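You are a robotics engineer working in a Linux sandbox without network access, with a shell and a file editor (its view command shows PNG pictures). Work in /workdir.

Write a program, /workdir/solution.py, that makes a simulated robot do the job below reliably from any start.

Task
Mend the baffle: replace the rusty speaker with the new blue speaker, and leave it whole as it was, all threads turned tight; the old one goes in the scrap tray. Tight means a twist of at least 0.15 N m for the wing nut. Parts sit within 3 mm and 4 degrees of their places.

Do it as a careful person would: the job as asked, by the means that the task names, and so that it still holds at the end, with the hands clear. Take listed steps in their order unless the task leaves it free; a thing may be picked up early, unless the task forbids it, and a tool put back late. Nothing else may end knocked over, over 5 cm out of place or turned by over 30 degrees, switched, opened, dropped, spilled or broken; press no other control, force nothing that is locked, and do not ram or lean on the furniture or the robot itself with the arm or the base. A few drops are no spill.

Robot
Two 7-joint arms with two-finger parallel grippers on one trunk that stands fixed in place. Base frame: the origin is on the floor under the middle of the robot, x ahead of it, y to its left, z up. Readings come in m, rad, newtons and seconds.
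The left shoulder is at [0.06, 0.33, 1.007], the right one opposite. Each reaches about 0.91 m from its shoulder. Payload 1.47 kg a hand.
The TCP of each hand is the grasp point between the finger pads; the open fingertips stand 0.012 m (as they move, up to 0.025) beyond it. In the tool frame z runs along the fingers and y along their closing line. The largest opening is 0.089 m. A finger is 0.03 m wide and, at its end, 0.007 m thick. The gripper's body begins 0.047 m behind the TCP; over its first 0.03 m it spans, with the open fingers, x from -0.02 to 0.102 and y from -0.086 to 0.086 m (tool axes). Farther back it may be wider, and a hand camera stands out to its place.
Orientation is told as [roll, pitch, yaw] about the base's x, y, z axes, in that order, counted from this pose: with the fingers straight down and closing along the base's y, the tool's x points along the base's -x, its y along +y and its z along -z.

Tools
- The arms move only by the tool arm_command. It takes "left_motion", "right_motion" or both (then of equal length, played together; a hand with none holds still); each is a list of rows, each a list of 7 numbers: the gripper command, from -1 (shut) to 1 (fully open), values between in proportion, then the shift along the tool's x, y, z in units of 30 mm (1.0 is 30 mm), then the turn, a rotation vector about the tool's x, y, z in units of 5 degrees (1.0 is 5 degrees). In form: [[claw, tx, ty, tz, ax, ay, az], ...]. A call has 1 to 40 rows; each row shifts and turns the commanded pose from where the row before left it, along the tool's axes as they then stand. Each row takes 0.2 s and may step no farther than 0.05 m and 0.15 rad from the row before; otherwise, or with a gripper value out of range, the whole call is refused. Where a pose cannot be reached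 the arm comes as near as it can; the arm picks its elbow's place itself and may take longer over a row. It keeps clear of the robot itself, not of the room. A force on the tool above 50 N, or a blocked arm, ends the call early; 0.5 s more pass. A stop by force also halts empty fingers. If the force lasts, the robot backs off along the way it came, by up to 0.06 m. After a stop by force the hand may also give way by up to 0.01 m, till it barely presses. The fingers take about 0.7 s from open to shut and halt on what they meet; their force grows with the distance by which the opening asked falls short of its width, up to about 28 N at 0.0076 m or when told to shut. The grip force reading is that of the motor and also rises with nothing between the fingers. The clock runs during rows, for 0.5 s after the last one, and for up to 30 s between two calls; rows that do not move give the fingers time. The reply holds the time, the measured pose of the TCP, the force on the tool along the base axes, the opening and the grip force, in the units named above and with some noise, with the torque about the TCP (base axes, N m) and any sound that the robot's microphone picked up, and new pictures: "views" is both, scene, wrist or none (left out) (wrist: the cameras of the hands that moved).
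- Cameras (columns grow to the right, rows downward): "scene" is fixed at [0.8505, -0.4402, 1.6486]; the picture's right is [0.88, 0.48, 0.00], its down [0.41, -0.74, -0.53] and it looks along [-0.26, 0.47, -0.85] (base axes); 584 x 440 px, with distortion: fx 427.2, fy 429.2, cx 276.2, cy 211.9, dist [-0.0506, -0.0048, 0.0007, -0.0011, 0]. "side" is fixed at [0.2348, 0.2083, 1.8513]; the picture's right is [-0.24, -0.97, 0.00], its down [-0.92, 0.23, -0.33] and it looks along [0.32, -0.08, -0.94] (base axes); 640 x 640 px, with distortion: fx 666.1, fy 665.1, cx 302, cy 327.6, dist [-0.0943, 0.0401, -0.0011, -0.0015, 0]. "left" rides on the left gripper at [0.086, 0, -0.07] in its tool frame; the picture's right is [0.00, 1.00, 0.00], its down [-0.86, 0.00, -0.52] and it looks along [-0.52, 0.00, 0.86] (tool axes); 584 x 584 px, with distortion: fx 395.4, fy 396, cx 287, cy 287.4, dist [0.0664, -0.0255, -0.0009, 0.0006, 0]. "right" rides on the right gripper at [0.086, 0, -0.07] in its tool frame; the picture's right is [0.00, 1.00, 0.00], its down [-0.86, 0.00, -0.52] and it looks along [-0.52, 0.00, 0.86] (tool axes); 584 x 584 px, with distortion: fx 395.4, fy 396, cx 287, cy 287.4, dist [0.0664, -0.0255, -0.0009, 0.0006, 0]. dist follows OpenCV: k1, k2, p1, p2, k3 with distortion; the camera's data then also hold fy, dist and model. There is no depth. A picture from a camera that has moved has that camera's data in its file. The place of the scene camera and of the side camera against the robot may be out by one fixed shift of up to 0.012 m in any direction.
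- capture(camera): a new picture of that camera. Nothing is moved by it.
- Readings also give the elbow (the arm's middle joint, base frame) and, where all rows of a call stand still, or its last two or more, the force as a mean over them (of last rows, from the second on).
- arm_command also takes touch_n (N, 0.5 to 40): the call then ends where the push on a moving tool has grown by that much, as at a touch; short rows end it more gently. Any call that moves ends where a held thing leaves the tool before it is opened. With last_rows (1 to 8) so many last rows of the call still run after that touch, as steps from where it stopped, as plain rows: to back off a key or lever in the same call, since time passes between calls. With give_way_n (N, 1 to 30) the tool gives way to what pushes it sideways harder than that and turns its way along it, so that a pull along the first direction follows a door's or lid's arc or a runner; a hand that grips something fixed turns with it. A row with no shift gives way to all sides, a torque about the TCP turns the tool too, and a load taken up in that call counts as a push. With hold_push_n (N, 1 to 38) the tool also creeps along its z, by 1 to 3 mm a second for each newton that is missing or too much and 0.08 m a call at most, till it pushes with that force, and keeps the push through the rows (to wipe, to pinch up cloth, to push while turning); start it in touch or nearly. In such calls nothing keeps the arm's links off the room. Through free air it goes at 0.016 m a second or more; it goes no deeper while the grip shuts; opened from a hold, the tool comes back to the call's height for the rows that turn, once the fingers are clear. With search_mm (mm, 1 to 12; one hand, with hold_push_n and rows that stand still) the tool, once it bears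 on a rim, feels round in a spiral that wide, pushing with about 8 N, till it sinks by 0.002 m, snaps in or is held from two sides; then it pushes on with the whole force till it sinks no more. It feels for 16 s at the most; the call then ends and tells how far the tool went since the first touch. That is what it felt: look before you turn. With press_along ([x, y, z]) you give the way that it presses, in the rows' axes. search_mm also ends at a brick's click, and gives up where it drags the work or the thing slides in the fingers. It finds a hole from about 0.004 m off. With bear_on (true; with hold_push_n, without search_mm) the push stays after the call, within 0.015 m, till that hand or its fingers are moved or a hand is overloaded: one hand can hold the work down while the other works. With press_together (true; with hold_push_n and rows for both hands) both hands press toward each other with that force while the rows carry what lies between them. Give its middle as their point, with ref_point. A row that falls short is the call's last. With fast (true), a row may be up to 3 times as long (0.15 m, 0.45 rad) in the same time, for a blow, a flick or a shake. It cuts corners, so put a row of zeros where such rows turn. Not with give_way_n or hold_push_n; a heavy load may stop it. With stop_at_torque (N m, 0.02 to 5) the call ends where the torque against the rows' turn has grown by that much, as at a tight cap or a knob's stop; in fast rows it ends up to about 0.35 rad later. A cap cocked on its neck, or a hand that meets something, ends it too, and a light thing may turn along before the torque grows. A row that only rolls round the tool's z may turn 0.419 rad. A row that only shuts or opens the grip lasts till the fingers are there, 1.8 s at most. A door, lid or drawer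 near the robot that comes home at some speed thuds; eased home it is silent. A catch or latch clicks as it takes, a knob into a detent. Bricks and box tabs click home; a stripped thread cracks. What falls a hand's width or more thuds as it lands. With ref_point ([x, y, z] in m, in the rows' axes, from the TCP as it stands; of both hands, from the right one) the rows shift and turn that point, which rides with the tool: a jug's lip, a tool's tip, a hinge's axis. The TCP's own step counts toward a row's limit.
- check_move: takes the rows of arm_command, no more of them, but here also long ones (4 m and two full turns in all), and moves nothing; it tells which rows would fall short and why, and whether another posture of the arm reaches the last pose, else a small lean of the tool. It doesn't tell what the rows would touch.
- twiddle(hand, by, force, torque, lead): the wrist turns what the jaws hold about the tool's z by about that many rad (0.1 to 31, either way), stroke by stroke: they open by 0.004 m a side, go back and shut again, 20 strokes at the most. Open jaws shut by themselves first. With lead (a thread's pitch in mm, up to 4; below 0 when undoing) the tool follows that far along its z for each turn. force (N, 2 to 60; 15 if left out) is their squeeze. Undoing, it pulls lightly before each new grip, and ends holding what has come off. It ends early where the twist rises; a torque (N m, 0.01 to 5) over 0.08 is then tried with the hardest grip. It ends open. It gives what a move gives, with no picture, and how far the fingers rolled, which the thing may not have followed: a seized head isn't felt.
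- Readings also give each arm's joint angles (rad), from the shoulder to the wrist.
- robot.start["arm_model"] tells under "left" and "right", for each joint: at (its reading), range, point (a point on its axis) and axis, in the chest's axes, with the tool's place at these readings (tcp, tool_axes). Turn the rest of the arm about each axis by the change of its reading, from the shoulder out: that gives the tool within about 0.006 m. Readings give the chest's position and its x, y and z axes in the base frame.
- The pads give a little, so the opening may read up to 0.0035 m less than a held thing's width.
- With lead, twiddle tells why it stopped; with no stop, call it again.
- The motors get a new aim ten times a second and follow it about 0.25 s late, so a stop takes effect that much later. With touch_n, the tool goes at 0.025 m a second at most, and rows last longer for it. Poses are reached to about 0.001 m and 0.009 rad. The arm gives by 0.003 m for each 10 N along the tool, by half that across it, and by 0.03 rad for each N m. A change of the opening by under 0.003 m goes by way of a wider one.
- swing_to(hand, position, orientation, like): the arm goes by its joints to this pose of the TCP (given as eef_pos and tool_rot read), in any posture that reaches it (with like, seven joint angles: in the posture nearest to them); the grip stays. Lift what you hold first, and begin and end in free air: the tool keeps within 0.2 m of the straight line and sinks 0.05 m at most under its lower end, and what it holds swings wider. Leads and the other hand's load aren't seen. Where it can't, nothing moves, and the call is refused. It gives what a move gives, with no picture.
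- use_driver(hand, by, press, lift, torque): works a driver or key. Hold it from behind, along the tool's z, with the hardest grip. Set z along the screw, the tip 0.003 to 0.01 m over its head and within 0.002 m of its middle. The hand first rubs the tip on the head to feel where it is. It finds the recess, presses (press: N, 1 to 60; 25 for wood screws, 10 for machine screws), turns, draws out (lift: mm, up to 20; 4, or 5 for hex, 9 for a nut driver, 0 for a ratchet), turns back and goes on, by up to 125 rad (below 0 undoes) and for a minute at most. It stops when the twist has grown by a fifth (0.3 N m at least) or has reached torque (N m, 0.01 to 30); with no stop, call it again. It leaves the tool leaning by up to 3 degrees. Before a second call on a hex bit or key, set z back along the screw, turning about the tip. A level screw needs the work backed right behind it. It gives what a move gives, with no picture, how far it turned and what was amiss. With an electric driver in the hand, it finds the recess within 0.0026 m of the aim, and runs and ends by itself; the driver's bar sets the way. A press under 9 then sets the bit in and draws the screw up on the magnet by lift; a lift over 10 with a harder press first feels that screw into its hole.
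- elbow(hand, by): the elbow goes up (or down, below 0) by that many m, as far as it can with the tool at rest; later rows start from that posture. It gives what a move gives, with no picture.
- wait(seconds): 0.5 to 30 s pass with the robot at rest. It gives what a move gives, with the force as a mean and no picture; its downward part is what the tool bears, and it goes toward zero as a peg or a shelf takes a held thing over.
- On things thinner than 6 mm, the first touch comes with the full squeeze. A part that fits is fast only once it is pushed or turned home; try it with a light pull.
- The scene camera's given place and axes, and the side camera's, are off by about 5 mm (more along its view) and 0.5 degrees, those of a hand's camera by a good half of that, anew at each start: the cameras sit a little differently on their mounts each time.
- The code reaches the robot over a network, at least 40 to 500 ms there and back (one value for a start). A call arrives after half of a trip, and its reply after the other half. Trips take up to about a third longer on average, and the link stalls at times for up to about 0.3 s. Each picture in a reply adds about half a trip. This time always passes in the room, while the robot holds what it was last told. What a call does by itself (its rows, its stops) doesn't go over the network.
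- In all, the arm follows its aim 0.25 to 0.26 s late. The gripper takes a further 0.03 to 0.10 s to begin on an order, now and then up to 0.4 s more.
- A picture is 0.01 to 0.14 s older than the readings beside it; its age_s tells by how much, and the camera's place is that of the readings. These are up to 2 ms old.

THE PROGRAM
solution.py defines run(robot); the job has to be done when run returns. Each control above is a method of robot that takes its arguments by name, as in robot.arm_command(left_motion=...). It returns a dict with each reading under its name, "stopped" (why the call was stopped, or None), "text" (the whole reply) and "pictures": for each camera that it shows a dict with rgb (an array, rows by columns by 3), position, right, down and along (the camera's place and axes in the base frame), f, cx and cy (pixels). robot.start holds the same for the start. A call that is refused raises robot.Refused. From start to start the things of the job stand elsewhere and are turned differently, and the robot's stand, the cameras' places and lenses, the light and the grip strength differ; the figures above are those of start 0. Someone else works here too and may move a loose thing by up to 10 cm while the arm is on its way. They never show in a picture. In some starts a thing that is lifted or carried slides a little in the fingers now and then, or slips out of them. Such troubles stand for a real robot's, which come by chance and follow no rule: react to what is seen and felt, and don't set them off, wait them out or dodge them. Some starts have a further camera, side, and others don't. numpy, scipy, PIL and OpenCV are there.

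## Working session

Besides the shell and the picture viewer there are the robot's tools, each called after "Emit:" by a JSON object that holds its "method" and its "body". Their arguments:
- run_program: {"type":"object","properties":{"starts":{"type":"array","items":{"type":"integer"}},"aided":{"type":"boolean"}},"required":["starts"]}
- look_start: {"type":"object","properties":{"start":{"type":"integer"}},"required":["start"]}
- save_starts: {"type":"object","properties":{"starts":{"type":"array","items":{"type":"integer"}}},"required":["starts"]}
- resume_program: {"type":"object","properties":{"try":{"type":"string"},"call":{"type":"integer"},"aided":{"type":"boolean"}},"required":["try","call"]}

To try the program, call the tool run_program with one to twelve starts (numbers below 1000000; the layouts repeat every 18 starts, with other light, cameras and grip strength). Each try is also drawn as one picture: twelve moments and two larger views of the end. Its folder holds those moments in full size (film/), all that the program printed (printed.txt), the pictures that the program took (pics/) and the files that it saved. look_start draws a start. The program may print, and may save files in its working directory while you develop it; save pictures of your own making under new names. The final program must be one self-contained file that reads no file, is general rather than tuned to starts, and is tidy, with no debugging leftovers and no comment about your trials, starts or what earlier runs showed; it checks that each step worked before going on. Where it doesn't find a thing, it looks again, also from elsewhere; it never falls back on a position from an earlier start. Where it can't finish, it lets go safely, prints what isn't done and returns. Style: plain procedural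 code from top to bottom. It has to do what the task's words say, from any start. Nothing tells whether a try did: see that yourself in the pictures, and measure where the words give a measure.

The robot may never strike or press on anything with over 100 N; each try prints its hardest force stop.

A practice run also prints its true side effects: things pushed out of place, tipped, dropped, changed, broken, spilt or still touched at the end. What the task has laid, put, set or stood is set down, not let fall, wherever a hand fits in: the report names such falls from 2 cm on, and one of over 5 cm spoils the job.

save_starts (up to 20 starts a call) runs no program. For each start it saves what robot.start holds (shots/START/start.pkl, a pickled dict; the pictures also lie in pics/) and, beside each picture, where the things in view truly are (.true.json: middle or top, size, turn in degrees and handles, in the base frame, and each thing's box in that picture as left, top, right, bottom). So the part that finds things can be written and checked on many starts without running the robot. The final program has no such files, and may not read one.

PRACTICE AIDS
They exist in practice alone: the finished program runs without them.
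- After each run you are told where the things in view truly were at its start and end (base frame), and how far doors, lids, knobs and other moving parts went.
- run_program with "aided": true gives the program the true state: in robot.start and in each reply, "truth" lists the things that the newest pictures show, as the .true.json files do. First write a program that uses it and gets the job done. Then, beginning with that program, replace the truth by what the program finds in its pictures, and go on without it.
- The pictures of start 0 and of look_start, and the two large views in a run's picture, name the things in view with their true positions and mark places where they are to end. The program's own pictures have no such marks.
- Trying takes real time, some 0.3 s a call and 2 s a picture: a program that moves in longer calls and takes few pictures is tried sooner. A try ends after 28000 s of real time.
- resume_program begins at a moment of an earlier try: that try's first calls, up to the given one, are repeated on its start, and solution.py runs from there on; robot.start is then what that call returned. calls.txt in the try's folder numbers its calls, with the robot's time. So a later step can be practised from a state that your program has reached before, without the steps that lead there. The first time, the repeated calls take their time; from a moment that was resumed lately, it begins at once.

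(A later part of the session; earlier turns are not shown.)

```bash
cd /workdir; cat dev/p0_head.py dev/p1_see.py
```

```text
"""Mend the baffle: swap the rusty speaker for the blue one and clamp it down again.

A pose is a 4 x 4 matrix in the base frame. A part's origin is the middle of its underside.
"""
import cv2
import pickle  #DEV
import numpy as np
from scipy.spatial.transform import Rotation

# Heights over the underside of the board, and sizes of the parts (m).
RECESS_FLOOR = 0.024
WOOD_TOP = 0.030
RING_SEAT = 0.032
NUT_SEAT, NUT_FREE = 0.035, 0.040
STUD_TOP = 0.049
STUD_SPACING = 0.0693
WOOD_HALF, BOARD_HALF = 0.1246, 0.137
SPEAKER_RADIUS = 0.0825
SPEAKER_HEIGHT = 0.081
LABEL_RADIUS = 0.0221
RING_INNER, RING_OUTER, RING_THICK = 0.073, 0.0868, 0.003
TAB_RADIUS = 0.0855
TRAY_HALF = 0.1105
TRAY_FLOOR = 0.004
PITCH = 0.0008

# The arms: largest opening, wrist behind the TCP, farthest wrist from the shoulder.
WIDEST, WRIST, REACH = 0.089, 0.247, 0.702
SIDES = {'left': 1, 'right': -1}

# Heights over the table: of the TCP of an empty hand, and of the underside of each thing, on their way.
CLEAR_HEIGHT = 0.145
CARRY_HEIGHTS = {'board': 0.0, 'speaker': 0.06, 'ring': 0.135, 'nut': 0.055}
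# Heights of the TCP over the underside of a part for each grip, and the openings that mean it is held.
MAGNET_GRIP, TAB_GRIP, HUB_GRIP, WING_GRIP = 0.075, 0.032, 0.026, 0.033
GRIP_WIDTHS = {'board': (0.046, 0.058), 'speaker': (0.046, 0.058), 'ring': (0.0015, 0.008), 'nut': (0.0095, 0.0135)}
# Openings: loosely on a nut's wings, clear of its hub or of a tab, clear of turning wings.
SLOT, NARROW, WING_CLEAR = 0.008, 0.022, 0.036
STROKE = np.pi / 2 + 0.15
# Twists (N m): where a nut has met the ring, and where it is tight with a good margin.
SNUG, TIGHT = 0.1, 0.24
PARKING = np.array([0.047, 0.104])

UP = np.array([0.0, 0.0, 1.0])
DOWN = np.diag([1.0, -1.0, -1.0, 1.0])
CORNERS = ((-1, -1), (1, 1), (-1, 1), (1, -1))

world = {}  # the robot, its latest readings, the table's height and other facts of the run
seen = {}  # the pose in which each part was last seen
mount = {}  # how each hand's camera sits off its given place
aim, jaws = {}, {}  # the pose and the opening that each hand was last told
load = {}  # what a hand holds: its name, its pose in the tool's frame, where the tool gripped it, how high it is carried


class Setback(Exception):
    """Something did not go as planned."""


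# ---------------------------------------------------------------- geometry

def pose_of(place=(0, 0, 0), yaw=0.0, lean=(0, 0, 0)):
    pose = np.eye(4)
    pose[:3, :3] = (Rotation.from_rotvec([0, 0, yaw]) * Rotation.from_rotvec(lean)).as_matrix()
    pose[:3, 3] = place
    return pose


def at(pose, points):
    return np.asarray(points, float) @ pose[:3, :3].T + pose[:3, 3]


def yaw_of(pose):
    return np.arctan2(pose[1, 0] - pose[0, 1], pose[0, 0] + pose[1, 1])


def tilt_of(pose):
    return np.arccos(np.clip(pose[2, 2], -1, 1))


def wrap(angle, period=2 * np.pi):
    return (angle + period / 2) % period - period / 2


def apart(a, b):
    return np.hypot(a[0] - b[0], a[1] - b[1])


def raised(pose, by):
    return pose_of(UP * by) @ pose


def nudged(pose, step):
    return pose @ pose_of(step[:3], lean=step[3:6])


def rotvec_of(pose):
    return Rotation.from_matrix(pose[:3, :3]).as_rotvec()


def between(pose, other):
    """The other pose in the frame of the first."""
    return np.linalg.inv(pose) @ other


def squared_up(pose, yaw):
    """The pose of a part that looks alike from four sides, counted from the side nearest to that yaw."""
    return pose @ pose_of(yaw=np.pi / 2 * np.round(wrap(yaw - yaw_of(pose)) / (np.pi / 2)))


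def log(*words):  #DEV
    world['log'] = world.get('log') or open('log.txt', 'w'); world['log'].write('%5.0f ' % world['reading']['time'] + ' '.join(str(w) for w in words) + '\n')  #DEV
    world['log'].flush()  #DEV
def desc(p):  #DEV
    return 'None' if p is None else '(%.1f %.1f %.1f y%.1f t%.1f)' % (*(p[:3, 3] * 1000), np.degrees(yaw_of(p)), np.degrees(tilt_of(p)))  #DEV
def true(view, name, near=None):  #DEV
    name = {'board': 'baffle board', 'tray': 'scrap tray', 'ring': 'clamp ring'}.get(name, name)  #DEV
    things = [t for t in view.get('truth', []) if t['name'] == name and (near is None or apart(t['centre'], near) < 0.03)]  #DEV
    return '[#%d' % view.get('number', -1) + ''.join(' true %.0f %.0f foot %.0f y%s t%s' % (t['centre'][0] * 1000, t['centre'][1] * 1000, t['foot_top_z'][0] * 1000, t['yaw'], t['tilt']) for t in things) + ']'  #DEV

# ---------------------------------------------------------------- pictures

def make_view(name, picture, reading):
    """A picture with its camera's data and a mask of the pixels that no finger hides."""
    view = dict(picture, name=name, image=picture['rgb'].astype(np.float32), error=mount.get(name, np.zeros(6)))
    view['free'] = np.ones(view['image'].shape[:2], np.float32)
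    if name + '_opening' in reading:
        gap = reading[name + '_opening'] / 2
        tip = finger_length(2 * gap) + 0.002
        sections = ((tip, gap + 0.009), (-0.02, gap + 0.024), (-0.04, gap + 0.06))
        for side in (-1, 1):
            for piece in (sections[:2], sections[1:]):
                corners = [[x, side * y, z] for z, outer in piece for x in (-0.017, 0.017) for y in (gap - 0.001, outer)]
                pixels = project(view, at(tool_pose(name, reading), corners))
                cv2.fillConvexPoly(view['free'], cv2.convexHull(pixels.astype(np.int32)), 0)
    return view


def finger_length(opening):
    return np.interp(opening, [0.03, 0.06, 0.089], [0.0245, 0.021, 0.012])


def tool_pose(hand, reading):
    pose = pose_of(reading[hand + '_eef_pos'])
    pose[:3, :3] = Rotation.from_euler('xyz', reading[hand + '_tool_rot']).as_matrix() @ np.diag([-1.0, 1.0, -1.0])
    return pose


def camera_of(view, error=None):
    error = view['error'] if error is None else error
    axes = np.array([view['right'], view['down'], view['along']])
    return view['position'] + error[:3] @ axes, Rotation.from_rotvec(error[3:]).as_matrix() @ axes


def project(view, points, error=None):
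    place, axes = camera_of(view, error)
    local = (points - place) @ axes.T
    x, y = np.moveaxis(np.clip(local[..., :2] / np.maximum(local[..., 2:], 1e-6), -1.3, 1.3), -1, 0)
    k1, k2, p1, p2, k3 = view.get('dist', np.zeros(5))
    r2 = x * x + y * y
    gain = 1 + r2 * (k1 + r2 * (k2 + r2 * k3))
    column = view['f'] * (x * gain + 2 * p1 * x * y + p2 * (r2 + 2 * x * x)) + view['cx']
    row = view.get('fy', view['f']) * (y * gain + p1 * (r2 + 2 * y * y) + 2 * p2 * x * y) + view['cy']
    return np.stack([column, row], -1)


def sample(image, pixels):
    return cv2.remap(image, pixels.astype(np.float32), None, cv2.INTER_LINEAR)


# Hue (degrees) and saturation of each surface.
COLOURS = {'wood': (25, 46, 0.3, 0.64), 'yellow': (35, 56, 0.45, 1), 'blue': (203, 235, 0.35, 1),
           'rust': (5, 28, 0.42, 1), 'mat': (110, 180, 0.14, 0.6), 'tan': (30, 58, 0.22, 0.62)}
# Mixes of red, green and blue that fall off at the edge of each surface.
MIXES = {'frame': (0, -1, 1), 'tray': (1, 0, -0.8), 'blue flange': (-0.3, -0.7, 1), 'blue label': (1, 0.3, -0.8),
         'rust flange': (0.72, -1, 0.1), 'rust label': (-0.66, 1, 0)}


def layer(view, kind):
    """One number for each pixel: how much it looks like that kind of surface."""
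    if kind not in view:
        image = cv2.GaussianBlur(view['image'], (0, 0), 0.7)
        hue, saturation, value = cv2.split(cv2.cvtColor(image / 255, cv2.COLOR_RGB2HSV))
        if kind in COLOURS:
            low, high, pale, rich = COLOURS[kind]
            shade = (hue >= low) & (hue <= high) & (saturation >= pale) & (saturation <= rich)
        elif kind in MIXES:
            shade = image @ np.array(MIXES[kind], np.float32)
        elif kind == 'pale':
            shade = (saturation < 0.24) & (value > 0.33)
        elif kind == 'steel':
            shade = 1.5 * image.min(2) - 0.5 * image.max(2)
        else:
            shade = (1 - (image[..., 2] + 2) / (image[..., 1] + 2)) * (hue > 27) * (hue < 70)
        view[kind] = shade.astype(np.float32)
    return view[kind]


# ---------------------------------------------------------------- coarse search on level planes

def grid(half, cell):
    steps = np.arange(-round(half / cell), round(half / cell) + 1) * cell
    return np.meshgrid(steps, steps)


def from_above(views, kind, middle, half, z, cell):
    """Maps of a level plane: the share of the views that show that surface, and whether any view sees it."""
    x, y = grid(half, cell)
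    points = np.stack([x + middle[0], y + middle[1], np.full_like(x, z)], -1)
    total, count = np.zeros(x.shape, np.float32), np.zeros(x.shape, np.float32)
    for view in views:
        pixels = project(view, points)
        free = sample(view['free'], pixels)
        total += free * sample(layer(view, kind), pixels)
        count += free
    return total / np.maximum(count, 1e-3), np.minimum(count, 1)


def search(views, zones, middle, half, heights, period=None, cell=0.004):
    """Poses near the middle at which every zone of a part shows its surface, the best one first.

    A zone is (kind of surface, height over the part's origin, wanted or not, test of x and y).
    """
    x, y = grid(0.2, cell)
    found = []
    for z in heights:
        maps = {zone[:2]: None for zone in zones}
        for kind, height in maps:
            maps[kind, height] = from_above(views, kind, middle, half + 0.2, z + height, cell)
        for yaw in np.arange(-period / 2, period / 2, np.radians(5)) if period else [0.0]:
            score = 1.0
            for kind, height, wanted, test in zones:
                patch = test(x * np.cos(yaw) + y * np.sin(yaw), y * np.cos(yaw) - x * np.sin(yaw)).astype(np.float32)
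                share, covered = maps[kind, height]
                hits = cv2.matchTemplate(covered * (share if wanted else 1 - share), patch, cv2.TM_CCORR)
                area = cv2.matchTemplate(covered, patch, cv2.TM_CCORR)
                score = score * np.maximum(hits, 0) / (0.8 * area + 0.2 * patch.sum())
            for _ in range(3):
                row, column = np.unravel_index(score.argmax(), score.shape)
                offset = (np.array([column, row]) - score.shape[0] // 2) * cell
                found.append((score[row, column], pose_of([*(offset + middle[:2]), z], yaw)))
                cv2.circle(score, (int(column), int(row)), int(0.08 / cell), 0, -1)
    return sorted(found, key=lambda entry: -entry[0])


def round_band(inner, outer):
    return lambda x, y: (np.hypot(x, y) >= inner) & (np.hypot(x, y) <= outer)


def square_band(inner, outer, hole=0.0):
    return lambda x, y: (np.maximum(abs(x), abs(y)) >= inner) & (np.maximum(abs(x), abs(y)) <= outer) & (np.hypot(x, y) >= hole)


def lug_patches(x, y):
    return np.hypot(abs(x) - STUD_SPACING, abs(y) - STUD_SPACING) <= 0.01


ZONES = {
    'board': [('wood', WOOD_TOP, True, square_band(0, 0.122, 0.092)), ('wood', WOOD_TOP, False, square_band(0.127, 0.145)),
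              ('wood', WOOD_TOP, False, round_band(0, 0.06))],
    'tray': [('yellow', 0.02, True, square_band(0, 0.108)), ('yellow', 0.02, False, square_band(0.115, 0.14))],
    'blue speaker': [('blue', 0.008, True, round_band(0.068, 0.082)), ('blue', 0.008, False, round_band(0.086, 0.1)),
                     ('blue', 0.04, True, round_band(0, 0.045)), ('pale', SPEAKER_HEIGHT, True, round_band(0, LABEL_RADIUS)),
                     ('pale', SPEAKER_HEIGHT, False, round_band(0.023, 0.032))],
    'rusty speaker': [('rust', 0.04, True, round_band(0.025, 0.075)), ('tan', SPEAKER_HEIGHT, True, round_band(0, LABEL_RADIUS)),
                      ('tan', SPEAKER_HEIGHT, False, round_band(0.023, 0.032))],
    'ring': [('pale', RING_THICK, True, round_band(RING_INNER, RING_OUTER)), ('pale', RING_THICK, True, lug_patches),
             ('pale', RING_THICK, False, round_band(0.055, 0.07))]}


# ---------------------------------------------------------------- fine fit to a part's edges

def arc(radius, low, high, facing=1, angles=np.radians(np.arange(0, 360, 4)), middle=(0, 0)):
    """Edge points: x, y, the way their wall faces, and the heights of its foot and its top."""
    way = np.c_[np.cos(angles), np.sin(angles)]
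    return np.c_[middle + radius * way, facing * way, np.tile([low, high], (len(way), 1))]


def line(start, end, facing, low, high, count):
    return np.c_[np.linspace(start, end, count), np.tile([*facing, low, high], (count, 1))]


def four_times(*edges):
    turns = [np.eye(2), np.array([[0, 1], [-1, 0]]), -np.eye(2), np.array([[0, -1], [1, 0]])]
    return np.concatenate([np.c_[edge[:, :2] @ turn, edge[:, 2:4] @ turn, edge[:, 4:]] for edge in edges for turn in turns])


def ring_edges():
    lug, across = np.array([STUD_SPACING, STUD_SPACING]), np.array([1, -1]) / np.sqrt(2)
    flanks = [line(lug + 0.01 * side, 0.91 * lug + 0.01 * side, side, np.nan, RING_THICK, 6) for side in (across, -across)]
    return four_times(arc(RING_INNER, np.nan, RING_THICK, -1, np.radians(np.arange(2, 90, 2))),
                      arc(RING_OUTER, np.nan, RING_THICK, 1, np.radians(np.r_[13:37:2, 54:78:2])),
                      arc(0.01, np.nan, RING_THICK, 1, np.radians(np.arange(-45, 136, 12)), lug), *flanks)


def speaker_edges(colour):
    return [(colour + ' flange', arc(SPEAKER_RADIUS, np.nan, 0.008)),
            (colour + ' label', arc(LABEL_RADIUS, SPEAKER_HEIGHT, SPEAKER_HEIGHT))]


EDGES = {
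    'board': [('frame', four_times(line([WOOD_HALF, -0.115], [WOOD_HALF, 0.115], [-1, 0], WOOD_TOP, WOOD_TOP + 0.002, 47)))],
    'tray': [('tray', four_times(line([TRAY_HALF, -0.09], [TRAY_HALF, 0.09], [1, 0], np.nan, 0.029, 30)))],
    'blue speaker': speaker_edges('blue'), 'rusty speaker': speaker_edges('rust'), 'ring': [('steel', ring_edges())]}

# How far a shift along x, y, z and a turn about them may go in a fit.
FLAT = [0.02, 0.02, 0, 0, 0, 0.1]
ROUND = [0.02, 0.02, 0.01, 0.1, 0.1, 0]
FREE = [0.02, 0.02, 0.01, 0.1, 0.1, 0.1]
IN_PLANE = np.array([1, 1, 0, 0, 0, 1])
MOUNT_SPREAD = [0.003] * 3 + [0.005] * 3
# For each part: the turn after which it looks the same, the heights at which it may lie, its spread, the agreement needed.
SIGHT = {'board': (np.pi / 2, [0], FLAT, 0.55), 'tray': (np.pi / 2, [0], FLAT, 0.45),
         'blue speaker': (None, [0, 0.012, 0.024, 0.036], ROUND, 0.65),
         'rusty speaker': (None, [0, 0.012, 0.024, 0.036], ROUND, 0.58),
         'ring': (np.pi / 2, [0, 0.016, 0.032, 0.048], FREE, 0.6)}


def trace(view, kind, edge, pose, reach):
    """Finds a part's edge points in a picture, within so many pixels of where the pose puts them."""
    eye = at(np.linalg.inv(pose), camera_of(view)[0])
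    wall_shows = ((eye[:2] - edge[:, :2]) * edge[:, 2:4]).sum(1) > 0.002
    points = np.c_[edge[:, :2], np.where(wall_shows, edge[:, 4], edge[:, 5])]
    known = np.isfinite(points[:, 2])
    points, out = points[known], np.c_[edge[known, 2:4], np.zeros(known.sum())]
    pixels = project(view, at(pose, points))
    along = project(view, at(pose, points + 1e-4 * np.cross(UP, out))) - pixels
    normal = np.c_[along[:, 1], -along[:, 0]] / (np.linalg.norm(along, axis=1, keepdims=True) + 1e-12)
    normal *= np.sign(((project(view, at(pose, points + 1e-4 * out)) - pixels) * normal).sum(1, keepdims=True))
    steps = np.arange(-reach - 2, reach + 2.1, 0.5)
    lines = pixels[:, None] + steps[:, None] * normal[:, None]
    profile = sample(layer(view, kind), lines)
    fall = profile[:, :-4] - profile[:, 4:]
    best = fall[:, 2:-2].argmax(1) + 2
    before, peak, after = (fall[np.arange(len(best)), best + k] for k in (-1, 0, 1))
    offset = steps[best + 2] + 0.25 * (before - after) / np.minimum(before - 2 * peak + after, -1e-6)
    in_sight = sample(view['free'], lines).min(1) > 0.99
    good = in_sight & (peak >= np.maximum(before, after)) & (peak > max(3, 0.15 * np.percentile(peak * in_sight, 90)))
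    return points[good], (pixels + offset[:, None] * normal)[good], normal[good], in_sight.sum()


def fit(views, name, guess, spread, reaches=(14, 7, 3, 3)):
    """The pose that lays a part's edges on those in the pictures, and the share of edge points that agree.

    The spread says how far the pose may be from the guess. A camera's place on its mount is fitted too till it is known.
    """
    camera = views[0]['name']
    spread = np.r_[spread, np.zeros(6) if camera in mount else MOUNT_SPREAD]
    assumed = np.r_[np.zeros(6), mount.get(camera, np.zeros(6))]
    values, loose = assumed.copy(), np.flatnonzero(spread)
    for reach in reaches:
        for view in views:
            view['error'] = values[6:]
        traces = [(view, *trace(view, kind, edge, nudged(guess, values), reach)) for view in views for kind, edge in EDGES[name]]

        def misfit(trial):
            pose = nudged(guess, trial)
            return np.concatenate([((project(view, at(pose, points), trial[6:]) - pixels) * normal).sum(1)
                                   for view, points, pixels, normal, _ in traces])

        for _ in range(4):
            miss = misfit(values)
            slopes = np.stack([(misfit(values + 1e-6 * np.eye(12)[k]) - miss) / 1e-6 for k in loose], 1)
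            weighted = slopes.T / (1 + (5 * miss / reach) ** 2)
            values[loose] -= np.linalg.solve(weighted @ slopes + np.diag(spread[loose] ** -2.0),
                                             weighted @ miss + (values - assumed)[loose] / spread[loose] ** 2)
    return nudged(guess, values), (abs(misfit(values)) < 1).sum() / max(sum(entry[4] for entry in traces), 40)


def label_print(views, speaker):
    """The print on a speaker's label, unrolled about its middle, one column for each degree."""
    radius, angle = np.meshgrid(np.arange(0.004, 0.0195, 0.0005), np.radians(np.arange(360)), indexing='ij')
    points = at(speaker, np.stack([radius * np.cos(angle), radius * np.sin(angle), 0 * angle + SPEAKER_HEIGHT], -1))
    ink = sum(np.log(sample(view['image'][..., 1], project(view, points)) + 5) for view in views)
    ink = cv2.GaussianBlur(ink, (0, 0), 1.5)
    ink -= ink.mean(1, keepdims=True)
    return ink / (np.linalg.norm(ink) + 1e-9)


def label_turn(ink, pattern):
    """How far one label's print is turned against another's, and how well they then agree."""
    match = np.fft.irfft(np.fft.rfft(ink) * np.conj(np.fft.rfft(pattern))).sum(0)
    return wrap(np.radians(match.argmax())), match.max()


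# ---------------------------------------------------------------- wing nuts, by their outline

def cylinder(radius, low, high):
    return np.array([[radius * np.cos(a), radius * np.sin(a), z] for a in np.arange(16) * np.pi / 8 for z in (low, high)])


WING = np.array([[x, y, z] for x, z in ((5, 2.5), (9, 6), (12.8, 10.5), (12.5, 13), (11, 14), (8.5, 14), (4.7, 7.5))
                 for y in (-1.25, 1.25)]) / 1000
NUT_PIECES = [cylinder(0.0059, 0, 0.0065), WING, WING * [-1, 1, 1]]


def brass(view):
    if 'brass' not in view:
        depth = layer(view, 'depth of yellow')
        on_wood = depth[(layer(view, 'wood') > 0) & (depth > 0)]
        level = np.clip(np.median(on_wood), 0.24, 0.48) if on_wood.size > 2000 else 0.36
        view['brass'] = np.clip((depth - level - 0.07) / 0.14, 0, 1).astype(np.float32)
    return view['brass']


def nut_overlap(view, nut, stud_top=None):
    """The share that the outline of a nut at that pose has in common with the brass around it."""
    outlines = [project(view, at(nut, piece)) for piece in NUT_PIECES]
    if stud_top is not None:
        outlines.append(project(view, stud_top + cylinder(0.0023, min(nut[2, 3] + 0.0065 - stud_top[2], 0), 0)))
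    middle = at(nut, [0, 0, 0.007])
    half = int(0.02 * view['f'] / max(np.linalg.norm(middle - view['position']), 0.08))
    corner = np.round(project(view, middle)).astype(int) - half
    patch = cv2.getRectSubPix(brass(view), (2 * half + 1, 2 * half + 1), tuple(float(c + half) for c in corner))
    drawn = np.zeros((4 * len(patch), 4 * len(patch)), np.uint8)
    for k, pixels in enumerate(outlines):
        hull = cv2.convexHull(np.round((4 * (pixels - corner) + 1.5) * 16).astype(np.int32))
        cv2.fillConvexPoly(drawn, hull, 255 if k < len(NUT_PIECES) else 0, shift=4)
    drawn = cv2.resize(drawn, patch.shape, interpolation=cv2.INTER_AREA) / 255
    both = (drawn * patch).sum()
    return both / (drawn.sum() + patch.sum() - both + 1e-6)


def fit_nut(views, guesses, ways, stud_top=None):
    """Shifts each guess along the given ways, and turns it, till it covers the brass best."""
    def overlap(nut):
        return np.mean([nut_overlap(view, nut, stud_top) for view in views])

    def climb(nut, steps):
        best = overlap(nut)
        for step in steps:
            for _ in range(8):
                trials = [pose_of(sign * step * way) @ nut for way in ways for sign in (-1, 1)]
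                trials += [pose_of(nut[:3, 3], sign * step * 100) @ pose_of(-nut[:3, 3]) @ nut for sign in (-1, 1)]
                scores = [overlap(trial) for trial in trials]
                if max(scores) <= best:
                    break
                best, nut = max(scores), trials[np.argmax(scores)]
        return nut, best

    rough = sorted((climb(guess, (0.003, 0.0015)) for guess in guesses), key=lambda entry: -entry[1])
    return max((climb(nut, (0.0008, 0.0004, 0.0002)) for nut, _ in rough[:3]), key=lambda entry: entry[1])


def brass_spots(view, middle, half, z):
    """Where bits of brass of about a nut's size show on a level plane."""
    brass(view)
    cell = 0.001
    share, covered = from_above([view], 'brass', middle, half, z, cell)
    mask = cv2.morphologyEx((share * covered > 0.5).astype(np.uint8), cv2.MORPH_CLOSE, np.ones((5, 5), np.uint8))
    _, _, boxes, centres = cv2.connectedComponentsWithStats(mask)
    return [np.array([*(centre * cell - half + middle[:2]), z]) for box, centre in zip(boxes[1:], centres[1:])
            if 60 < box[4] < 500 and max(box[2], box[3]) < 45]
```

```bash
cd /workdir; cat dev/p2_move.py
```

```text
# ---------------------------------------------------------------- moving the arms

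def shoulder(hand):
    return np.array(world['reading']['chest position']) + [0.06, 0.33 * SIDES[hand], 0]


def bearing(hand, place):
    way = place - shoulder(hand)
    return np.arctan2(way[1], way[0])


def pointing(hand, place, turn=0.0, lean=0.0):
    """A tool pose with the fingers down and leaning away from the shoulder; at turn 0 the camera is on the far side."""
    return pose_of(place, bearing(hand, place), (0, -lean, 0)) @ pose_of(yaw=turn) @ DOWN


def turn_of(hand, pose):
    return wrap(yaw_of(pose @ DOWN) - bearing(hand, pose[:3, 3]))


def backed(pose, by):
    return pose @ pose_of(-UP * by)


def stretch(hand, pose):
    return np.linalg.norm(at(pose, -UP * WRIST) - shoulder(hand))


def least_lean(hand, place, back=0.0):
    """How far the tool has to lean to reach a place, or a pose that far back from it."""
    leans = np.arange(0, 0.9, 0.02)
    return next((lean for lean in leans if stretch(hand, backed(pointing(hand, place, 0, lean), back)) <= REACH), leans[-1])


def over_table(place, height):
    return np.array([place[0], place[1], world['table'] + height])


def tool(hand):
    return tool_pose(hand, world['reading'])


def play(hand, waypoints, **options):
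    """Runs the tool through (opening, pose) waypoints and returns why it was stopped, or None."""
    stopped = None
    while waypoints and not stopped:
        rows = []
        for opening, pose in waypoints[:40]:
            step = between(aim[hand], pose)
            rows.append(np.r_[2 * opening / WIDEST - 1, step[:3, 3] / 0.03, rotvec_of(step) / np.radians(5)].tolist())
            aim[hand], jaws[hand] = pose, opening
        waypoints = waypoints[40:]
        world['reading'] = world['robot'].arm_command(**{hand + '_motion': rows}, **options)
        stopped = world['reading']['stopped']
        miss = between(aim[hand], tool(hand))
        trust = 1.0 if stopped or 'hold_push_n' in options else 0.35
        r = world['reading']; world['calls'] = world.get('calls', 0) + 1  #DEV
        log('    .', world['calls'], hand[0], len(rows), desc(tool(hand) @ DOWN), 'miss', ((tool(hand) - aim[hand])[:3, 3] * 1000).round(1), 'F', r[hand + '_wrist_force'], 'T', r[hand + '_ft_torque'], 'op %.1f gf %.0f' % (r[hand + '_opening'] * 1000, r[hand + '_grasp_force']), 'j7 %.2f' % r[hand + '_joint angles'][6], *[l[:110] for l in r['text'].split('\n') if not l.startswith(('left_', 'right_', 'chest', 'time', 'left joints allow', 'right joints allow'))])  #DEV
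        aim[hand] = nudged(aim[hand], trust * np.r_[miss[:3, 3], rotvec_of(miss)])
    return stopped


def route(hand, goal, step):
    """Poses on a straight line to the goal; the wrist turns the way that keeps it off its stops."""
    ends = []
    for pose in (aim[hand], goal):
        heading = bearing(hand, pose[:3, 3]) + turn_of(hand, pose)
        ends.append(np.r_[pose[:3, 3], heading, rotvec_of(pose_of(yaw=-heading) @ pose @ DOWN)])
    change = ends[1] - ends[0]
    count = int(max(np.linalg.norm(change[:3]), abs(change[3]) / 8 + np.linalg.norm(change[4:]) / 3) / step) + 1
    return [pose_of(row[:3], row[3], row[4:]) @ DOWN for row in np.linspace(*ends, count + 1)[1:]]


def move(hand, goal, step=0.018, opening=None, **options):
    opening = jaws[hand] if opening is None else opening
    return play(hand, [(opening, pose) for pose in route(hand, goal, step) + [goal]], fast=step > 0.018, **options)


def shift(hand, by, step=0.018, **options):
    offsets = np.linspace(np.zeros(3), by, int(np.linalg.norm(by) / step) + 2)[1:]
    return play(hand, [(jaws[hand], pose_of(offset) @ aim[hand]) for offset in [*offsets, by]], **options)


def grip(hand, opening):
    play(hand, [(opening, aim[hand])])


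def ease(hand, goal, touch=5):
    """Moves slowly through a space that ought to be free."""
    if move(hand, goal, step=0.005, touch_n=touch):
        raise Setback('something is in the way of the %s hand' % hand)


def rise(hand):
    """Takes the hand up till its fingertips are clear of every part."""
    gap = world['table'] + CLEAR_HEIGHT - aim[hand][2, 3]
    if gap > 0.003:
        shift(hand, UP * gap)


def travel(hand, goal, opening):
    """Takes the empty hand up over the parts, across, and down to the goal."""
    gap = world['table'] + CLEAR_HEIGHT - goal[2, 3]
    if apart(aim[hand][:3, 3], goal[:3, 3]) > 0.005 or gap <= 0:
        rise(hand)
        if move(hand, raised(goal, max(gap, 0)), 0.04, opening):
            raise Setback('the %s arm is blocked' % hand)
    else:
        move(hand, raised(goal, max(aim[hand][2, 3] - goal[2, 3], 0)), 0.04, opening)
    if aim[hand][2, 3] > goal[2, 3] + 0.003:
        ease(hand, goal)


def rest_pose(hand):
    return pointing(hand, shoulder(hand) + [0.31, 0.11 * SIDES[hand], 0.06])


def unfold(hand):
    """Brings an arm to rest in the posture from which its wrist can turn freely both ways."""
    goal = rest_pose(hand)
    shift(hand, goal[:3, 3] - aim[hand][:3, 3], step=0.04)
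    posture = [-SIDES[hand] * bearing(hand, goal[:3, 3]), -0.5, 0, 2.3, 0, 1.35, 0]
    angles = Rotation.from_matrix(goal[:3, :3] @ np.diag([-1.0, 1.0, -1.0])).as_euler('xyz')
    world['reading'] = world['robot'].swing_to(hand=hand, position=goal[:3, 3].tolist(), orientation=angles.tolist(), like=posture)
    aim[hand] = tool(hand)
    world['calls'] += 1; log('unfold', hand, world['reading'][hand + '_joint angles'], world['reading']['stopped'])  #DEV


def rest(hand):
    travel(hand, rest_pose(hand), WIDEST)


# ---------------------------------------------------------------- looking for parts

def snap(camera):
    if camera in SIDES:
        world['reading'] = world['robot'].wait(seconds=0.5)
        world['calls'] += 1  #DEV
    reply = world['robot'].capture(camera=camera)
    view = make_view(camera, reply['pictures'][camera], world['reading'])
    world['calls'] += 1; view['number'] = world['calls']; view['truth'] = reply.get('truth', [])  #DEV
    pickle.dump((camera, dict(reply['pictures'][camera], rgb=cv2.imencode('.png', reply['pictures'][camera]['rgb'])[1]), {k: v for k, v in world['reading'].items() if k != 'pictures'}, view['truth'], dict(mount), dict(seen), dict(aim), dict(jaws), dict(load), {k: v for k, v in world.items() if k not in ('robot', 'log', 'reading', 'view', 'view of home')}), open('v%04d.pkl' % view['number'], 'wb'))  #DEV
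    return view


def look(hand, place, back=0.2, turn=0.0):
    """A picture from that far above a place, with the other arm out of the way."""
    for other in SIDES:
        if other != hand and apart(aim[other][:3, 3], rest_pose(other)[:3, 3]) > 0.02:
            rest(other)
    place = at(pointing(hand, place, turn), [0.03, 0, 0])
    travel(hand, backed(pointing(hand, place, turn, least_lean(hand, place, back)), back), WIDEST)
    return snap(hand)


def fixed_views():
    return [snap(camera) for camera in world['fixed cameras']]


def likely_poses(views, name, middle, half, cell=0.004):
    """Up to three different poses at which a part may lie."""
    period, levels, _, _ = SIGHT[name]
    poses = []
    for _, pose in search(views, ZONES[name], middle, half, world['table'] + np.array(levels), period, cell):
        is_board = name == 'tray' and apart(pose[:3, 3], seen['board'][:3, 3]) < 0.2
        if not is_board and all(apart(pose[:3, 3], other[:3, 3]) > 0.03 for other in poses):
            poses.append(pose)
    return poses[:3]


def confirm(view, name, guess, ways=1):
    """The exact pose of a part that is about as guessed, or None."""
    _, _, spread, enough = SIGHT[name]
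    for reaches in ((14, 7, 3, 3), (40, 25, 14, 7, 3, 3)):
        pose, agree = fit([view], name, guess, np.multiply(spread, ways), reaches)
        log('  fit', name, desc(pose), 'agree %.2f' % agree, 'from', desc(guess), true(view, name))  #DEV
        if agree >= enough:
            return pose
    return None


def laid_flat(view, name, pose):
    """A part that is level and at one of its usual heights is measured again at just that height."""
    _, levels, spread, _ = SIGHT[name]
    for level in levels:
        if abs(pose[2, 3] - world['table'] - level) < 0.002 and tilt_of(pose) < 0.02:
            return fit([view], name, pose_of(over_table(pose[:3, 3], level), yaw_of(pose)), spread * IN_PLANE, (5, 3))[0]
    return pose


def spot(view, name, near):
    """The pose of a part that shows near that place in a picture, or None."""
    last = [seen[name]] if apart(seen[name][:3, 3], near) < 0.01 else []
    for guess in last + likely_poses([view], name, near, 0.16):
        pose = confirm(view, name, guess)
        if pose is not None:
            pose = laid_flat(view, name, pose)
            return squared_up(pose, yaw_of(seen[name])) if SIGHT[name][0] else pose
    return None


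def table_wide(views, name):
    return likely_poses(views, name, shoulder('left') + [0.54, -0.18, 0], 0.7, 0.006)


def places_to_try(hand, name):
    """Where to look for a part, with the distance and the wrist's turn: first where it was, then all over the table."""
    yield seen[name][:3, 3], 0.2, 0.0
    yield seen[name][:3, 3], 0.3, 1.2
    sweep = [look(hand, over_table(shoulder(hand) + [0.52, y, 0], 0), 0.34) for y in (0.3, 0, -0.3)]
    rest(hand)
    for pose in table_wide(sweep + fixed_views(), name):
        if apart(pose[:3, 3], shoulder(hand)) < 1:
            yield pose[:3, 3], 0.3, 0.0


def find(hand, name):
    """The pose of a part as the hand's camera sees it from close above."""
    for place, back, turn in places_to_try(hand, name):
        world['view'] = look(hand, place, back, turn)
        pose = spot(world['view'], name, place)
        if pose is not None and (back > 0.2 or apart(pose[:3, 3], place) > 0.03):
            world['view'] = look(hand, pose[:3, 3])
            pose = spot(world['view'], name, pose[:3, 3])
        if pose is not None:
            seen[name] = pose
            return pose
    raise Setback('the %s is nowhere to be seen' % name)


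# ---------------------------------------------------------------- holding parts

def kind_of(name):
    return name.split()[-1]


def held(hand):
    return tool(hand) @ load[hand]['hold']


def tool_for(hand, goal):
    """The pose of the tool that puts what it holds at the goal."""
    return goal @ np.linalg.inv(load[hand]['hold'])


def check_hold(hand):
    name, reading = load[hand]['name'], world['reading']
    low, high = GRIP_WIDTHS[kind_of(name)]
    if not low < reading[hand + '_opening'] < high or reading[hand + '_grasp_force'] < 6:
        raise Setback('the %s is not in the fingers' % name)


def take_hold(hand, name, part):
    grip(hand, 0)
    load[hand] = {'name': name, 'hold': between(tool(hand), part), 'origin': tool(hand),
                  'height': world['table'] + CARRY_HEIGHTS[kind_of(name)]}
    check_hold(hand)


def release(hand, opening):
    seen[load[hand]['name']] = held(hand)
    del load[hand]
    grip(hand, opening)


def pick_up(hand, name, grasp, opening):
    """Grips a part with the tool at that pose, which follows the part if a last look shows it a little elsewhere."""
    travel(hand, backed(grasp, 0.055), opening)
    part = confirm(snap(hand), name, seen[name], IN_PLANE)
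    if part is None:
        raise Setback('the %s is no longer where it was' % name)
    ease(hand, part @ between(seen[name], grasp))
    take_hold(hand, name, part)


def lift(hand, pull):
    """Lifts what the hand holds clear of the other parts, gently at first; it must come up with no more than that pull."""
    gap = max(load[hand]['height'] - held(hand)[2, 3], 0.012)
    stuck = shift(hand, UP * min(gap, 0.025), step=0.002, touch_n=pull)
    check_hold(hand)
    if stuck:
        raise Setback('the %s is stuck' % load[hand]['name'])
    if gap > 0.027:
        shift(hand, UP * (gap - 0.025), step=0.012)
        check_hold(hand)


def measure_hold(hand):
    """Looks at the part in the hand, which may have slid in the fingers, and returns its pose."""
    world['view'] = snap(hand)
    part = confirm(world['view'], load[hand]['name'], held(hand))
    if part is None:
        raise Setback('the %s has shifted in the fingers' % load[hand]['name'])
    log('  hold changed by', (between(held(hand), part)[:3, 3] * 1000).round(1), np.degrees(rotvec_of(between(held(hand), part))).round(1))  #DEV
    load[hand]['hold'] = between(tool(hand), part)
    return part


def carry(hand, goal):
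    """Takes the lifted part over the goal."""
    stopped = move(hand, tool_for(hand, raised(goal, load[hand]['height'] - goal[2, 3])))
    check_hold(hand)
    if stopped:
        raise Setback('the %s met something on its way' % load[hand]['name'])


def lower(hand, goal, touch, gap=0.008):
    """Lowers the part in the hand till it bears, the last gap slowly, and returns how far above the goal it then is."""
    if not move(hand, tool_for(hand, raised(goal, gap)), step=0.004, touch_n=touch):
        shift(hand, -UP * (gap + 0.006), step=0.0012, touch_n=touch)
    check_hold(hand)
    return held(hand)[2, 3] - goal[2, 3]


def feel_in(hand, goal, push, width):
    """Feels round for the opening that the part has just missed, and returns how far above the goal it then is."""
    play(hand, [(0, aim[hand])] * 3, hold_push_n=push, search_mm=width, press_along=(-UP @ aim[hand][:3, :3]).tolist())
    check_hold(hand)
    return held(hand)[2, 3] - goal[2, 3]


def back_off(hand):
    """Frees a hand after a setback; what it still holds goes back where it came from."""
    if hand in load and world['reading'][hand + '_opening'] > 0.0012:
        origin = load[hand]['origin']
        if apart(origin[:3, 3], aim[hand][:3, 3]) > 0.01:
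            shift(hand, UP * max(load[hand]['height'] - held(hand)[2, 3], 0), step=0.005, touch_n=15)
            move(hand, raised(origin, max(aim[hand][2, 3] - origin[2, 3], 0)))
        if aim[hand][2, 3] > origin[2, 3] + 0.001:
            move(hand, raised(origin, -0.004), step=0.003, touch_n=4)
    if hand in load:
        release(hand, min(world['reading'][hand + '_opening'] + 0.018, WIDEST))
    rise(hand)
```

```bash
cd /workdir; sed -n 1,290p dev/p3_job.py
```

```text
# ---------------------------------------------------------------- getting ready
# Each step looks first. It returns True when it finds its work done; else it works on it and is called again.

def on_board(height, offset=(0, 0), yaw=0.0):
    return seen['board'] @ pose_of([*offset, height], yaw)


def survey():
    start = world['robot'].start
    for hand in SIDES:
        unfold(hand)
    views = [make_view(name, picture, start) for name, picture in start['pictures'].items()] + fixed_views()
    for name in ('board', 'tray', 'blue speaker'):
        seen[name] = table_wide(views, name)[0]
        log('survey', name, desc(seen[name]), true(views[-1], name))  #DEV
    find('left', 'blue speaker')
    world['home'] = find('left', 'board')
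    world['view of home'] = world['view']
    return True


def outline(pose, half, corners):
    angles = np.arange(0, 2 * np.pi, np.pi / 24)
    points = np.c_[np.cos(angles), np.sin(angles), 0 * angles]
    return at(pose, half * (points / abs(points).max(1, keepdims=True) if corners else points))


def working_place(board):
    """The nearest place for the board where the upright hand reaches every nut, clear of the other things."""
    x, y = grid(0.11, 0.005)
    shifts = np.stack([x, y, 0 * x], -1).reshape(-1, 1, 3)
    wrists = at(board, [[*np.multiply(corner, offset), 0.07 + WRIST] for corner in CORNERS for offset in (STUD_SPACING, PARKING)])
    short = np.linalg.norm(wrists + shifts - shoulder('left'), axis=2).max(1) - REACH + 0.014
    loose = [name for name in ('blue speaker', 'ring') if name in seen and apart(seen[name][:3, 3], board[:3, 3]) > BOARD_HALF]
    others = np.concatenate([outline(seen['tray'], TRAY_HALF, True), *[outline(seen[name], RING_OUTER, False) for name in loose]])
    beyond = abs(at(np.linalg.inv(board), others - shifts)[..., :2]) - BOARD_HALF
    gap = np.linalg.norm(np.maximum(beyond, 0), axis=2).min(1)
    cost = np.linalg.norm(shifts[:, 0], axis=1) + 10 * np.maximum(short, 0) + 5 * np.maximum(0.016 - gap, 0)
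    return pose_of(shifts[cost.argmin(), 0]) @ board


def magnet_grasp(hand, speaker, goal, turn=0.0):
    """The tool's pose on a speaker's magnet, leaning as much as it takes to reach the goal too."""
    tops = [over_table(pose[:3, 3], CARRY_HEIGHTS['speaker'] + MAGNET_GRIP) for pose in (speaker, goal)]
    lean = max(least_lean(hand, top) for top in tops) / np.cos(turn)
    heading = bearing(hand, speaker[:3, 3]) + turn - yaw_of(speaker)
    return speaker @ pose_of(UP * (MAGNET_GRIP + 0.01 * lean), heading, (0, -lean, 0)) @ DOWN


def slide_board(goal):
    """Slides the board by the magnet of the speaker that sits in it."""
    pick_up('left', 'board', magnet_grasp('left', on_board(RECESS_FLOOR), goal), WIDEST)
    way = goal[:3, 3] - seen['board'][:3, 3]
    play_in_grip = 0.002 * way / np.linalg.norm(way)
    move('left', tool_for('left', pose_of(play_in_grip) @ goal), step=0.004, touch_n=35)
    release('left', WIDEST)
    seen['board'] = pose_of(over_table(seen['board'][:3, 3], 0), yaw_of(seen['board']))
    find('left', 'board')


def find_board():
    """Looks at the board; if someone else has moved it, the place where it belongs moves along."""
    before, board = seen['board'], find('left', 'board')
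    if apart(before[:3, 3], board[:3, 3]) > 0.02:
        world['home'] = board @ between(before, world['home'])
    return board


def board_in_reach(slack=0.008):
    board = find_board()
    goal = working_place(board)
    log('working place', desc(goal))  #DEV
    if apart(goal[:3, 3], board[:3, 3]) < slack:
        return True
    slide_board(goal)
    return False


def calibrate():
    """Measures the table's height by touch, the left camera's place on its mount, and how the old label lies."""
    middle = on_board(WOOD_TOP)[:3, 3]
    views = []
    for back, turns in ((0.19, (-2.3, -0.8, 0.8, 2.3)), (0.13, (2.3, 0.8, -0.8, -2.3))):
        for turn, aside in zip(turns, (0.04, -0.04, 0.04, -0.04)):
            views.append(look('left', at(pointing('left', middle, turn), [-0.03, aside, 0]), back, turn))
    board, agree = fit(views, 'board', seen['board'], np.add(FLAT, [0, 0, 0.01, 0, 0, 0]), (25, 14, 7, 3))
    log('calibrate', desc(board), agree, true(views[0], 'board'))  #DEV
    if agree < 0.7:
        find('left', 'board')
        return False
    seen['board'] = board
    travel('left', raised(parking(CORNERS[0]), finger_length(0) + 0.012) @ DOWN, 0)
    if not shift('left', -UP * 0.024, step=0.001, touch_n=2):
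        raise Setback('the board is not under the fingers')
    table = tool('left')[2, 3] - finger_length(0) - WOOD_TOP
    if abs(table - board[2, 3]) > 0.009:
        raise Setback('the fingers met something other than the board')
    world['table'] = table
    seen['board'], agree = fit(views, 'board', raised(board, table - board[2, 3]), FLAT)
    mount['left'] = views[0]['error']
    home = confirm(world['view of home'], 'board', raised(world['home'], table - world['home'][2, 3]))
    world['home'] = world['home'] if home is None else home
    seen['rusty speaker'], _ = fit(views, 'rusty speaker', on_board(RECESS_FLOOR), [0.002, 0.002, 0, 0, 0, 0], (3, 3))
    seen['ring'] = on_board(RING_SEAT)
    world['label'] = label_print(views[4:], seen['rusty speaker'])
    log('calibrated', desc(seen['board']), agree, (mount['left'] * 1000).round(1), desc(seen['rusty speaker']))  #DEV
    return True


# ---------------------------------------------------------------- wing nuts

def stud_of(corner):
    return on_board(STUD_TOP, np.multiply(corner, STUD_SPACING))[:3, 3]


def parking(corner):
    """Where the nut of that corner waits on the board, with its x pointing outward."""
    return on_board(WOOD_TOP, PARKING * corner, corner[1] * np.pi / 2)


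def wings_toward(nut, heading):
    """A nut's pose, counted from the wing that points nearer to that heading."""
    return pose_of(nut[:3, 3], heading + wrap(yaw_of(nut) - heading, np.pi))


def close_view(place, heading):
    travel('left', pose_of(over_table(place, 0.09), heading) @ DOWN, WING_CLEAR)
    return snap('left')


def nut_on(corner):
    """The pose of the nut on that corner's stud, or None."""
    stud = stud_of(corner)
    view = close_view(stud, bearing('left', stud))
    nut, overlap = fit_nut([view], [pose_of(stud - UP * 0.011, yaw) for yaw in np.arange(6) * np.pi / 6], [UP], stud)
    log('  nut on', corner, desc(nut), 'overlap %.2f' % overlap, true(view, 'wing nut', stud))  #DEV
    if overlap < 0.25:
        return None
    return pose_of(over_table(stud, np.clip(nut[2, 3] + 0.001 - world['table'], NUT_SEAT, NUT_FREE)), yaw_of(nut))


def nut_at(place):
    """The pose of a nut that stands upright near that pose, or None."""
    view = close_view(place[:3, 3], yaw_of(place))
    spots = brass_spots(view, place[:3, 3], 0.03, place[2, 3] + 0.007)
    if not spots:
        log('  no nut at', desc(place), true(view, 'wing nut'))  #DEV
        return None
    guesses = [pose_of(middle - UP * 0.007, yaw) for middle in spots for yaw in np.arange(6) * np.pi / 6]
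    nut, overlap = fit_nut([view], guesses, np.eye(3)[:2])
    log('  nut at', desc(nut), 'overlap %.2f' % overlap, true(view, 'wing nut', place[:3, 3]))  #DEV
    return wings_toward(nut, yaw_of(place)) if overlap > 0.6 else None


def stray_spots(corner):
    """Where brass shows around a corner of the board, but for the studs and the other corners' parking places."""
    taken = [stud_of(other) for other in CORNERS] + [parking(other)[:3, 3] for other in CORNERS if other != corner]
    for turn in (0, 2.1, -2.1):
        middle = at(pointing('left', parking(corner)[:3, 3], turn), [0.03, 0, 0])
        view = look('left', middle, 0.22, turn)
        for level in (WOOD_TOP, 0):
            for place in brass_spots(view, middle, 0.2, world['table'] + level + 0.007):
                offset = at(np.linalg.inv(seen['board']), place)[:2]
                if (max(abs(offset)) < BOARD_HALF) == (level > 0) and all(apart(place, other) > 0.012 for other in taken):
                    yield pose_of(over_table(place, level), yaw_of(seen['board']) + np.arctan2(offset[1], offset[0]))


def loose_nut(corner):
    """The pose of a corner's nut that is off its stud: at its parking place, or wherever it has got to."""
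    nut, strays = nut_at(parking(corner)), stray_spots(corner)
    while nut is None:
        place = next(strays, None)
        if place is None:
            raise Setback('a wing nut is nowhere to be seen')
        nut = nut_at(place)
    return nut


def turns_between(nut, height):
    """How many half turns a nut on its thread is from that height."""
    return abs(nut[2, 3] - world['table'] - height) / (PITCH / 2)


def straddle(nut, turn=0.0):
    """Takes a nut's wings loosely between the fingers, with the wrist near that turn."""
    heading = yaw_of(wings_toward(nut, bearing('left', nut[:3, 3]) + turn))
    travel('left', pose_of(nut[:3, 3] + UP * WING_GRIP, heading) @ DOWN, WING_CLEAR)
    grip('left', SLOT)


def work_nut(nut, way, strokes, torque):
    """Turns a nut by half turns (way 1 undoes it). Returns its new pose, and whether the twist rose to that torque."""
    straddle(nut)
    place, stopped = nut[:3, 3] + UP * WING_GRIP, None
    for stroke in range(strokes):
        if stroke:
            back = route('left', pointing('left', place, -way * STROKE), 0.052)
            play('left', [(WING_CLEAR, pose) for pose in [aim['left'], *back, back[-1]]] + [(SLOT, back[-1])], fast=True)
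        place[2] = world['table'] + WING_GRIP + np.clip(place[2] + way * PITCH / 2 - WING_GRIP - world['table'], NUT_SEAT, NUT_FREE)
        for _ in range(3):
            stopped = move('left', pointing('left', place, way * STROKE), 0.052, SLOT, stop_at_torque=torque)
            if stopped is None or 'torque' in stopped:
                break
        nut = pose_of(place - UP * WING_GRIP, yaw_of(tool('left') @ DOWN) - way * 0.2)
        if stopped:
            break
    grip('left', WING_CLEAR)
    if stopped and 'torque' not in stopped:
        raise Setback('a wing nut cannot be turned')
    log('  strokes', stroke + 1, stopped)  #DEV
    return nut, bool(stopped)


def bring_nut(nut, goal):
    """Grips a nut by its hub, with the camera over the wing that its x points to, and carries it over the goal."""
    grasp = raised(nut, HUB_GRIP) @ DOWN
    travel('left', raised(grasp, WING_GRIP - HUB_GRIP + 0.002), WING_CLEAR)
    grip('left', NARROW)
    move('left', grasp, step=0.002, touch_n=4)
    take_hold('left', 'wing nut', nut)
    load['left']['hold'][1, 3] = 0
    if apart(nut[:3, 3], goal[:3, 3]) > 0.055:
        load['left']['height'] = world['table'] + CARRY_HEIGHTS['ring']
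    lift('left', 5)
    carry('left', goal)


def park_nut(nut, corner):
    bring_nut(nut, parking(corner))
    lower('left', parking(corner), 2)
    release('left', NARROW)


def remove_nut(corner):
    if not board_in_reach(0.02):
        return False
    nut = nut_on(corner)
    if nut is not None:
        nut, jammed = work_nut(nut, 1, min(round(turns_between(nut, NUT_FREE)) + 6, 15), 0.7)
        if jammed:
            raise Setback('a wing nut does not come loose')
        park_nut(wings_toward(pose_of(over_table(nut[:3, 3], NUT_FREE), yaw_of(nut)), yaw_of(parking(corner))), corner)
    nut = loose_nut(corner)
    if apart(nut[:3, 3], parking(corner)[:3, 3]) < 0.01:
        return True
    park_nut(nut, corner)
    return False


def put_nut_on(corner):
    nut = loose_nut(corner)
    if apart(nut[:3, 3], parking(corner)[:3, 3]) > 0.01:
        park_nut(nut, corner)
        nut = loose_nut(corner)
    goal = pose_of(over_table(stud_of(corner), NUT_FREE), yaw_of(nut))
    bring_nut(nut, goal)
    gap = lower('left', goal, 2.5, 0.011)
    if gap > 0.002:
        gap = feel_in('left', goal, 5, 3)
    log('  nut gap %.1f' % (gap * 1000))  #DEV
    if abs(gap) > 0.002:
        raise Setback('a wing nut does not go on its stud')
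    release('left', WING_CLEAR)


def start_nut(corner):
    """Puts a nut on its stud and runs it down to just above the ring, which one nut alone would tip."""
    if not board_in_reach(0.02):
        return False
    nut = nut_on(corner)
    if nut is None:
        put_nut_on(corner)
        nut = nut_on(corner)
    if nut is None:
        return False
    work_nut(nut, -1, max(int(turns_between(nut, NUT_SEAT) - 1), 1), SNUG)
    nut = nut_on(corner)
    return nut is not None and nut[2, 3] < world['table'] + NUT_FREE - 0.0015


def seat_nut(corner):
    """Runs a nut down till it bears on the ring."""
    find_board()
    nut = nut_on(corner)
    if nut is None:
        start_nut(corner)
        return False
    return work_nut(nut, -1, 8, SNUG)[1]
```

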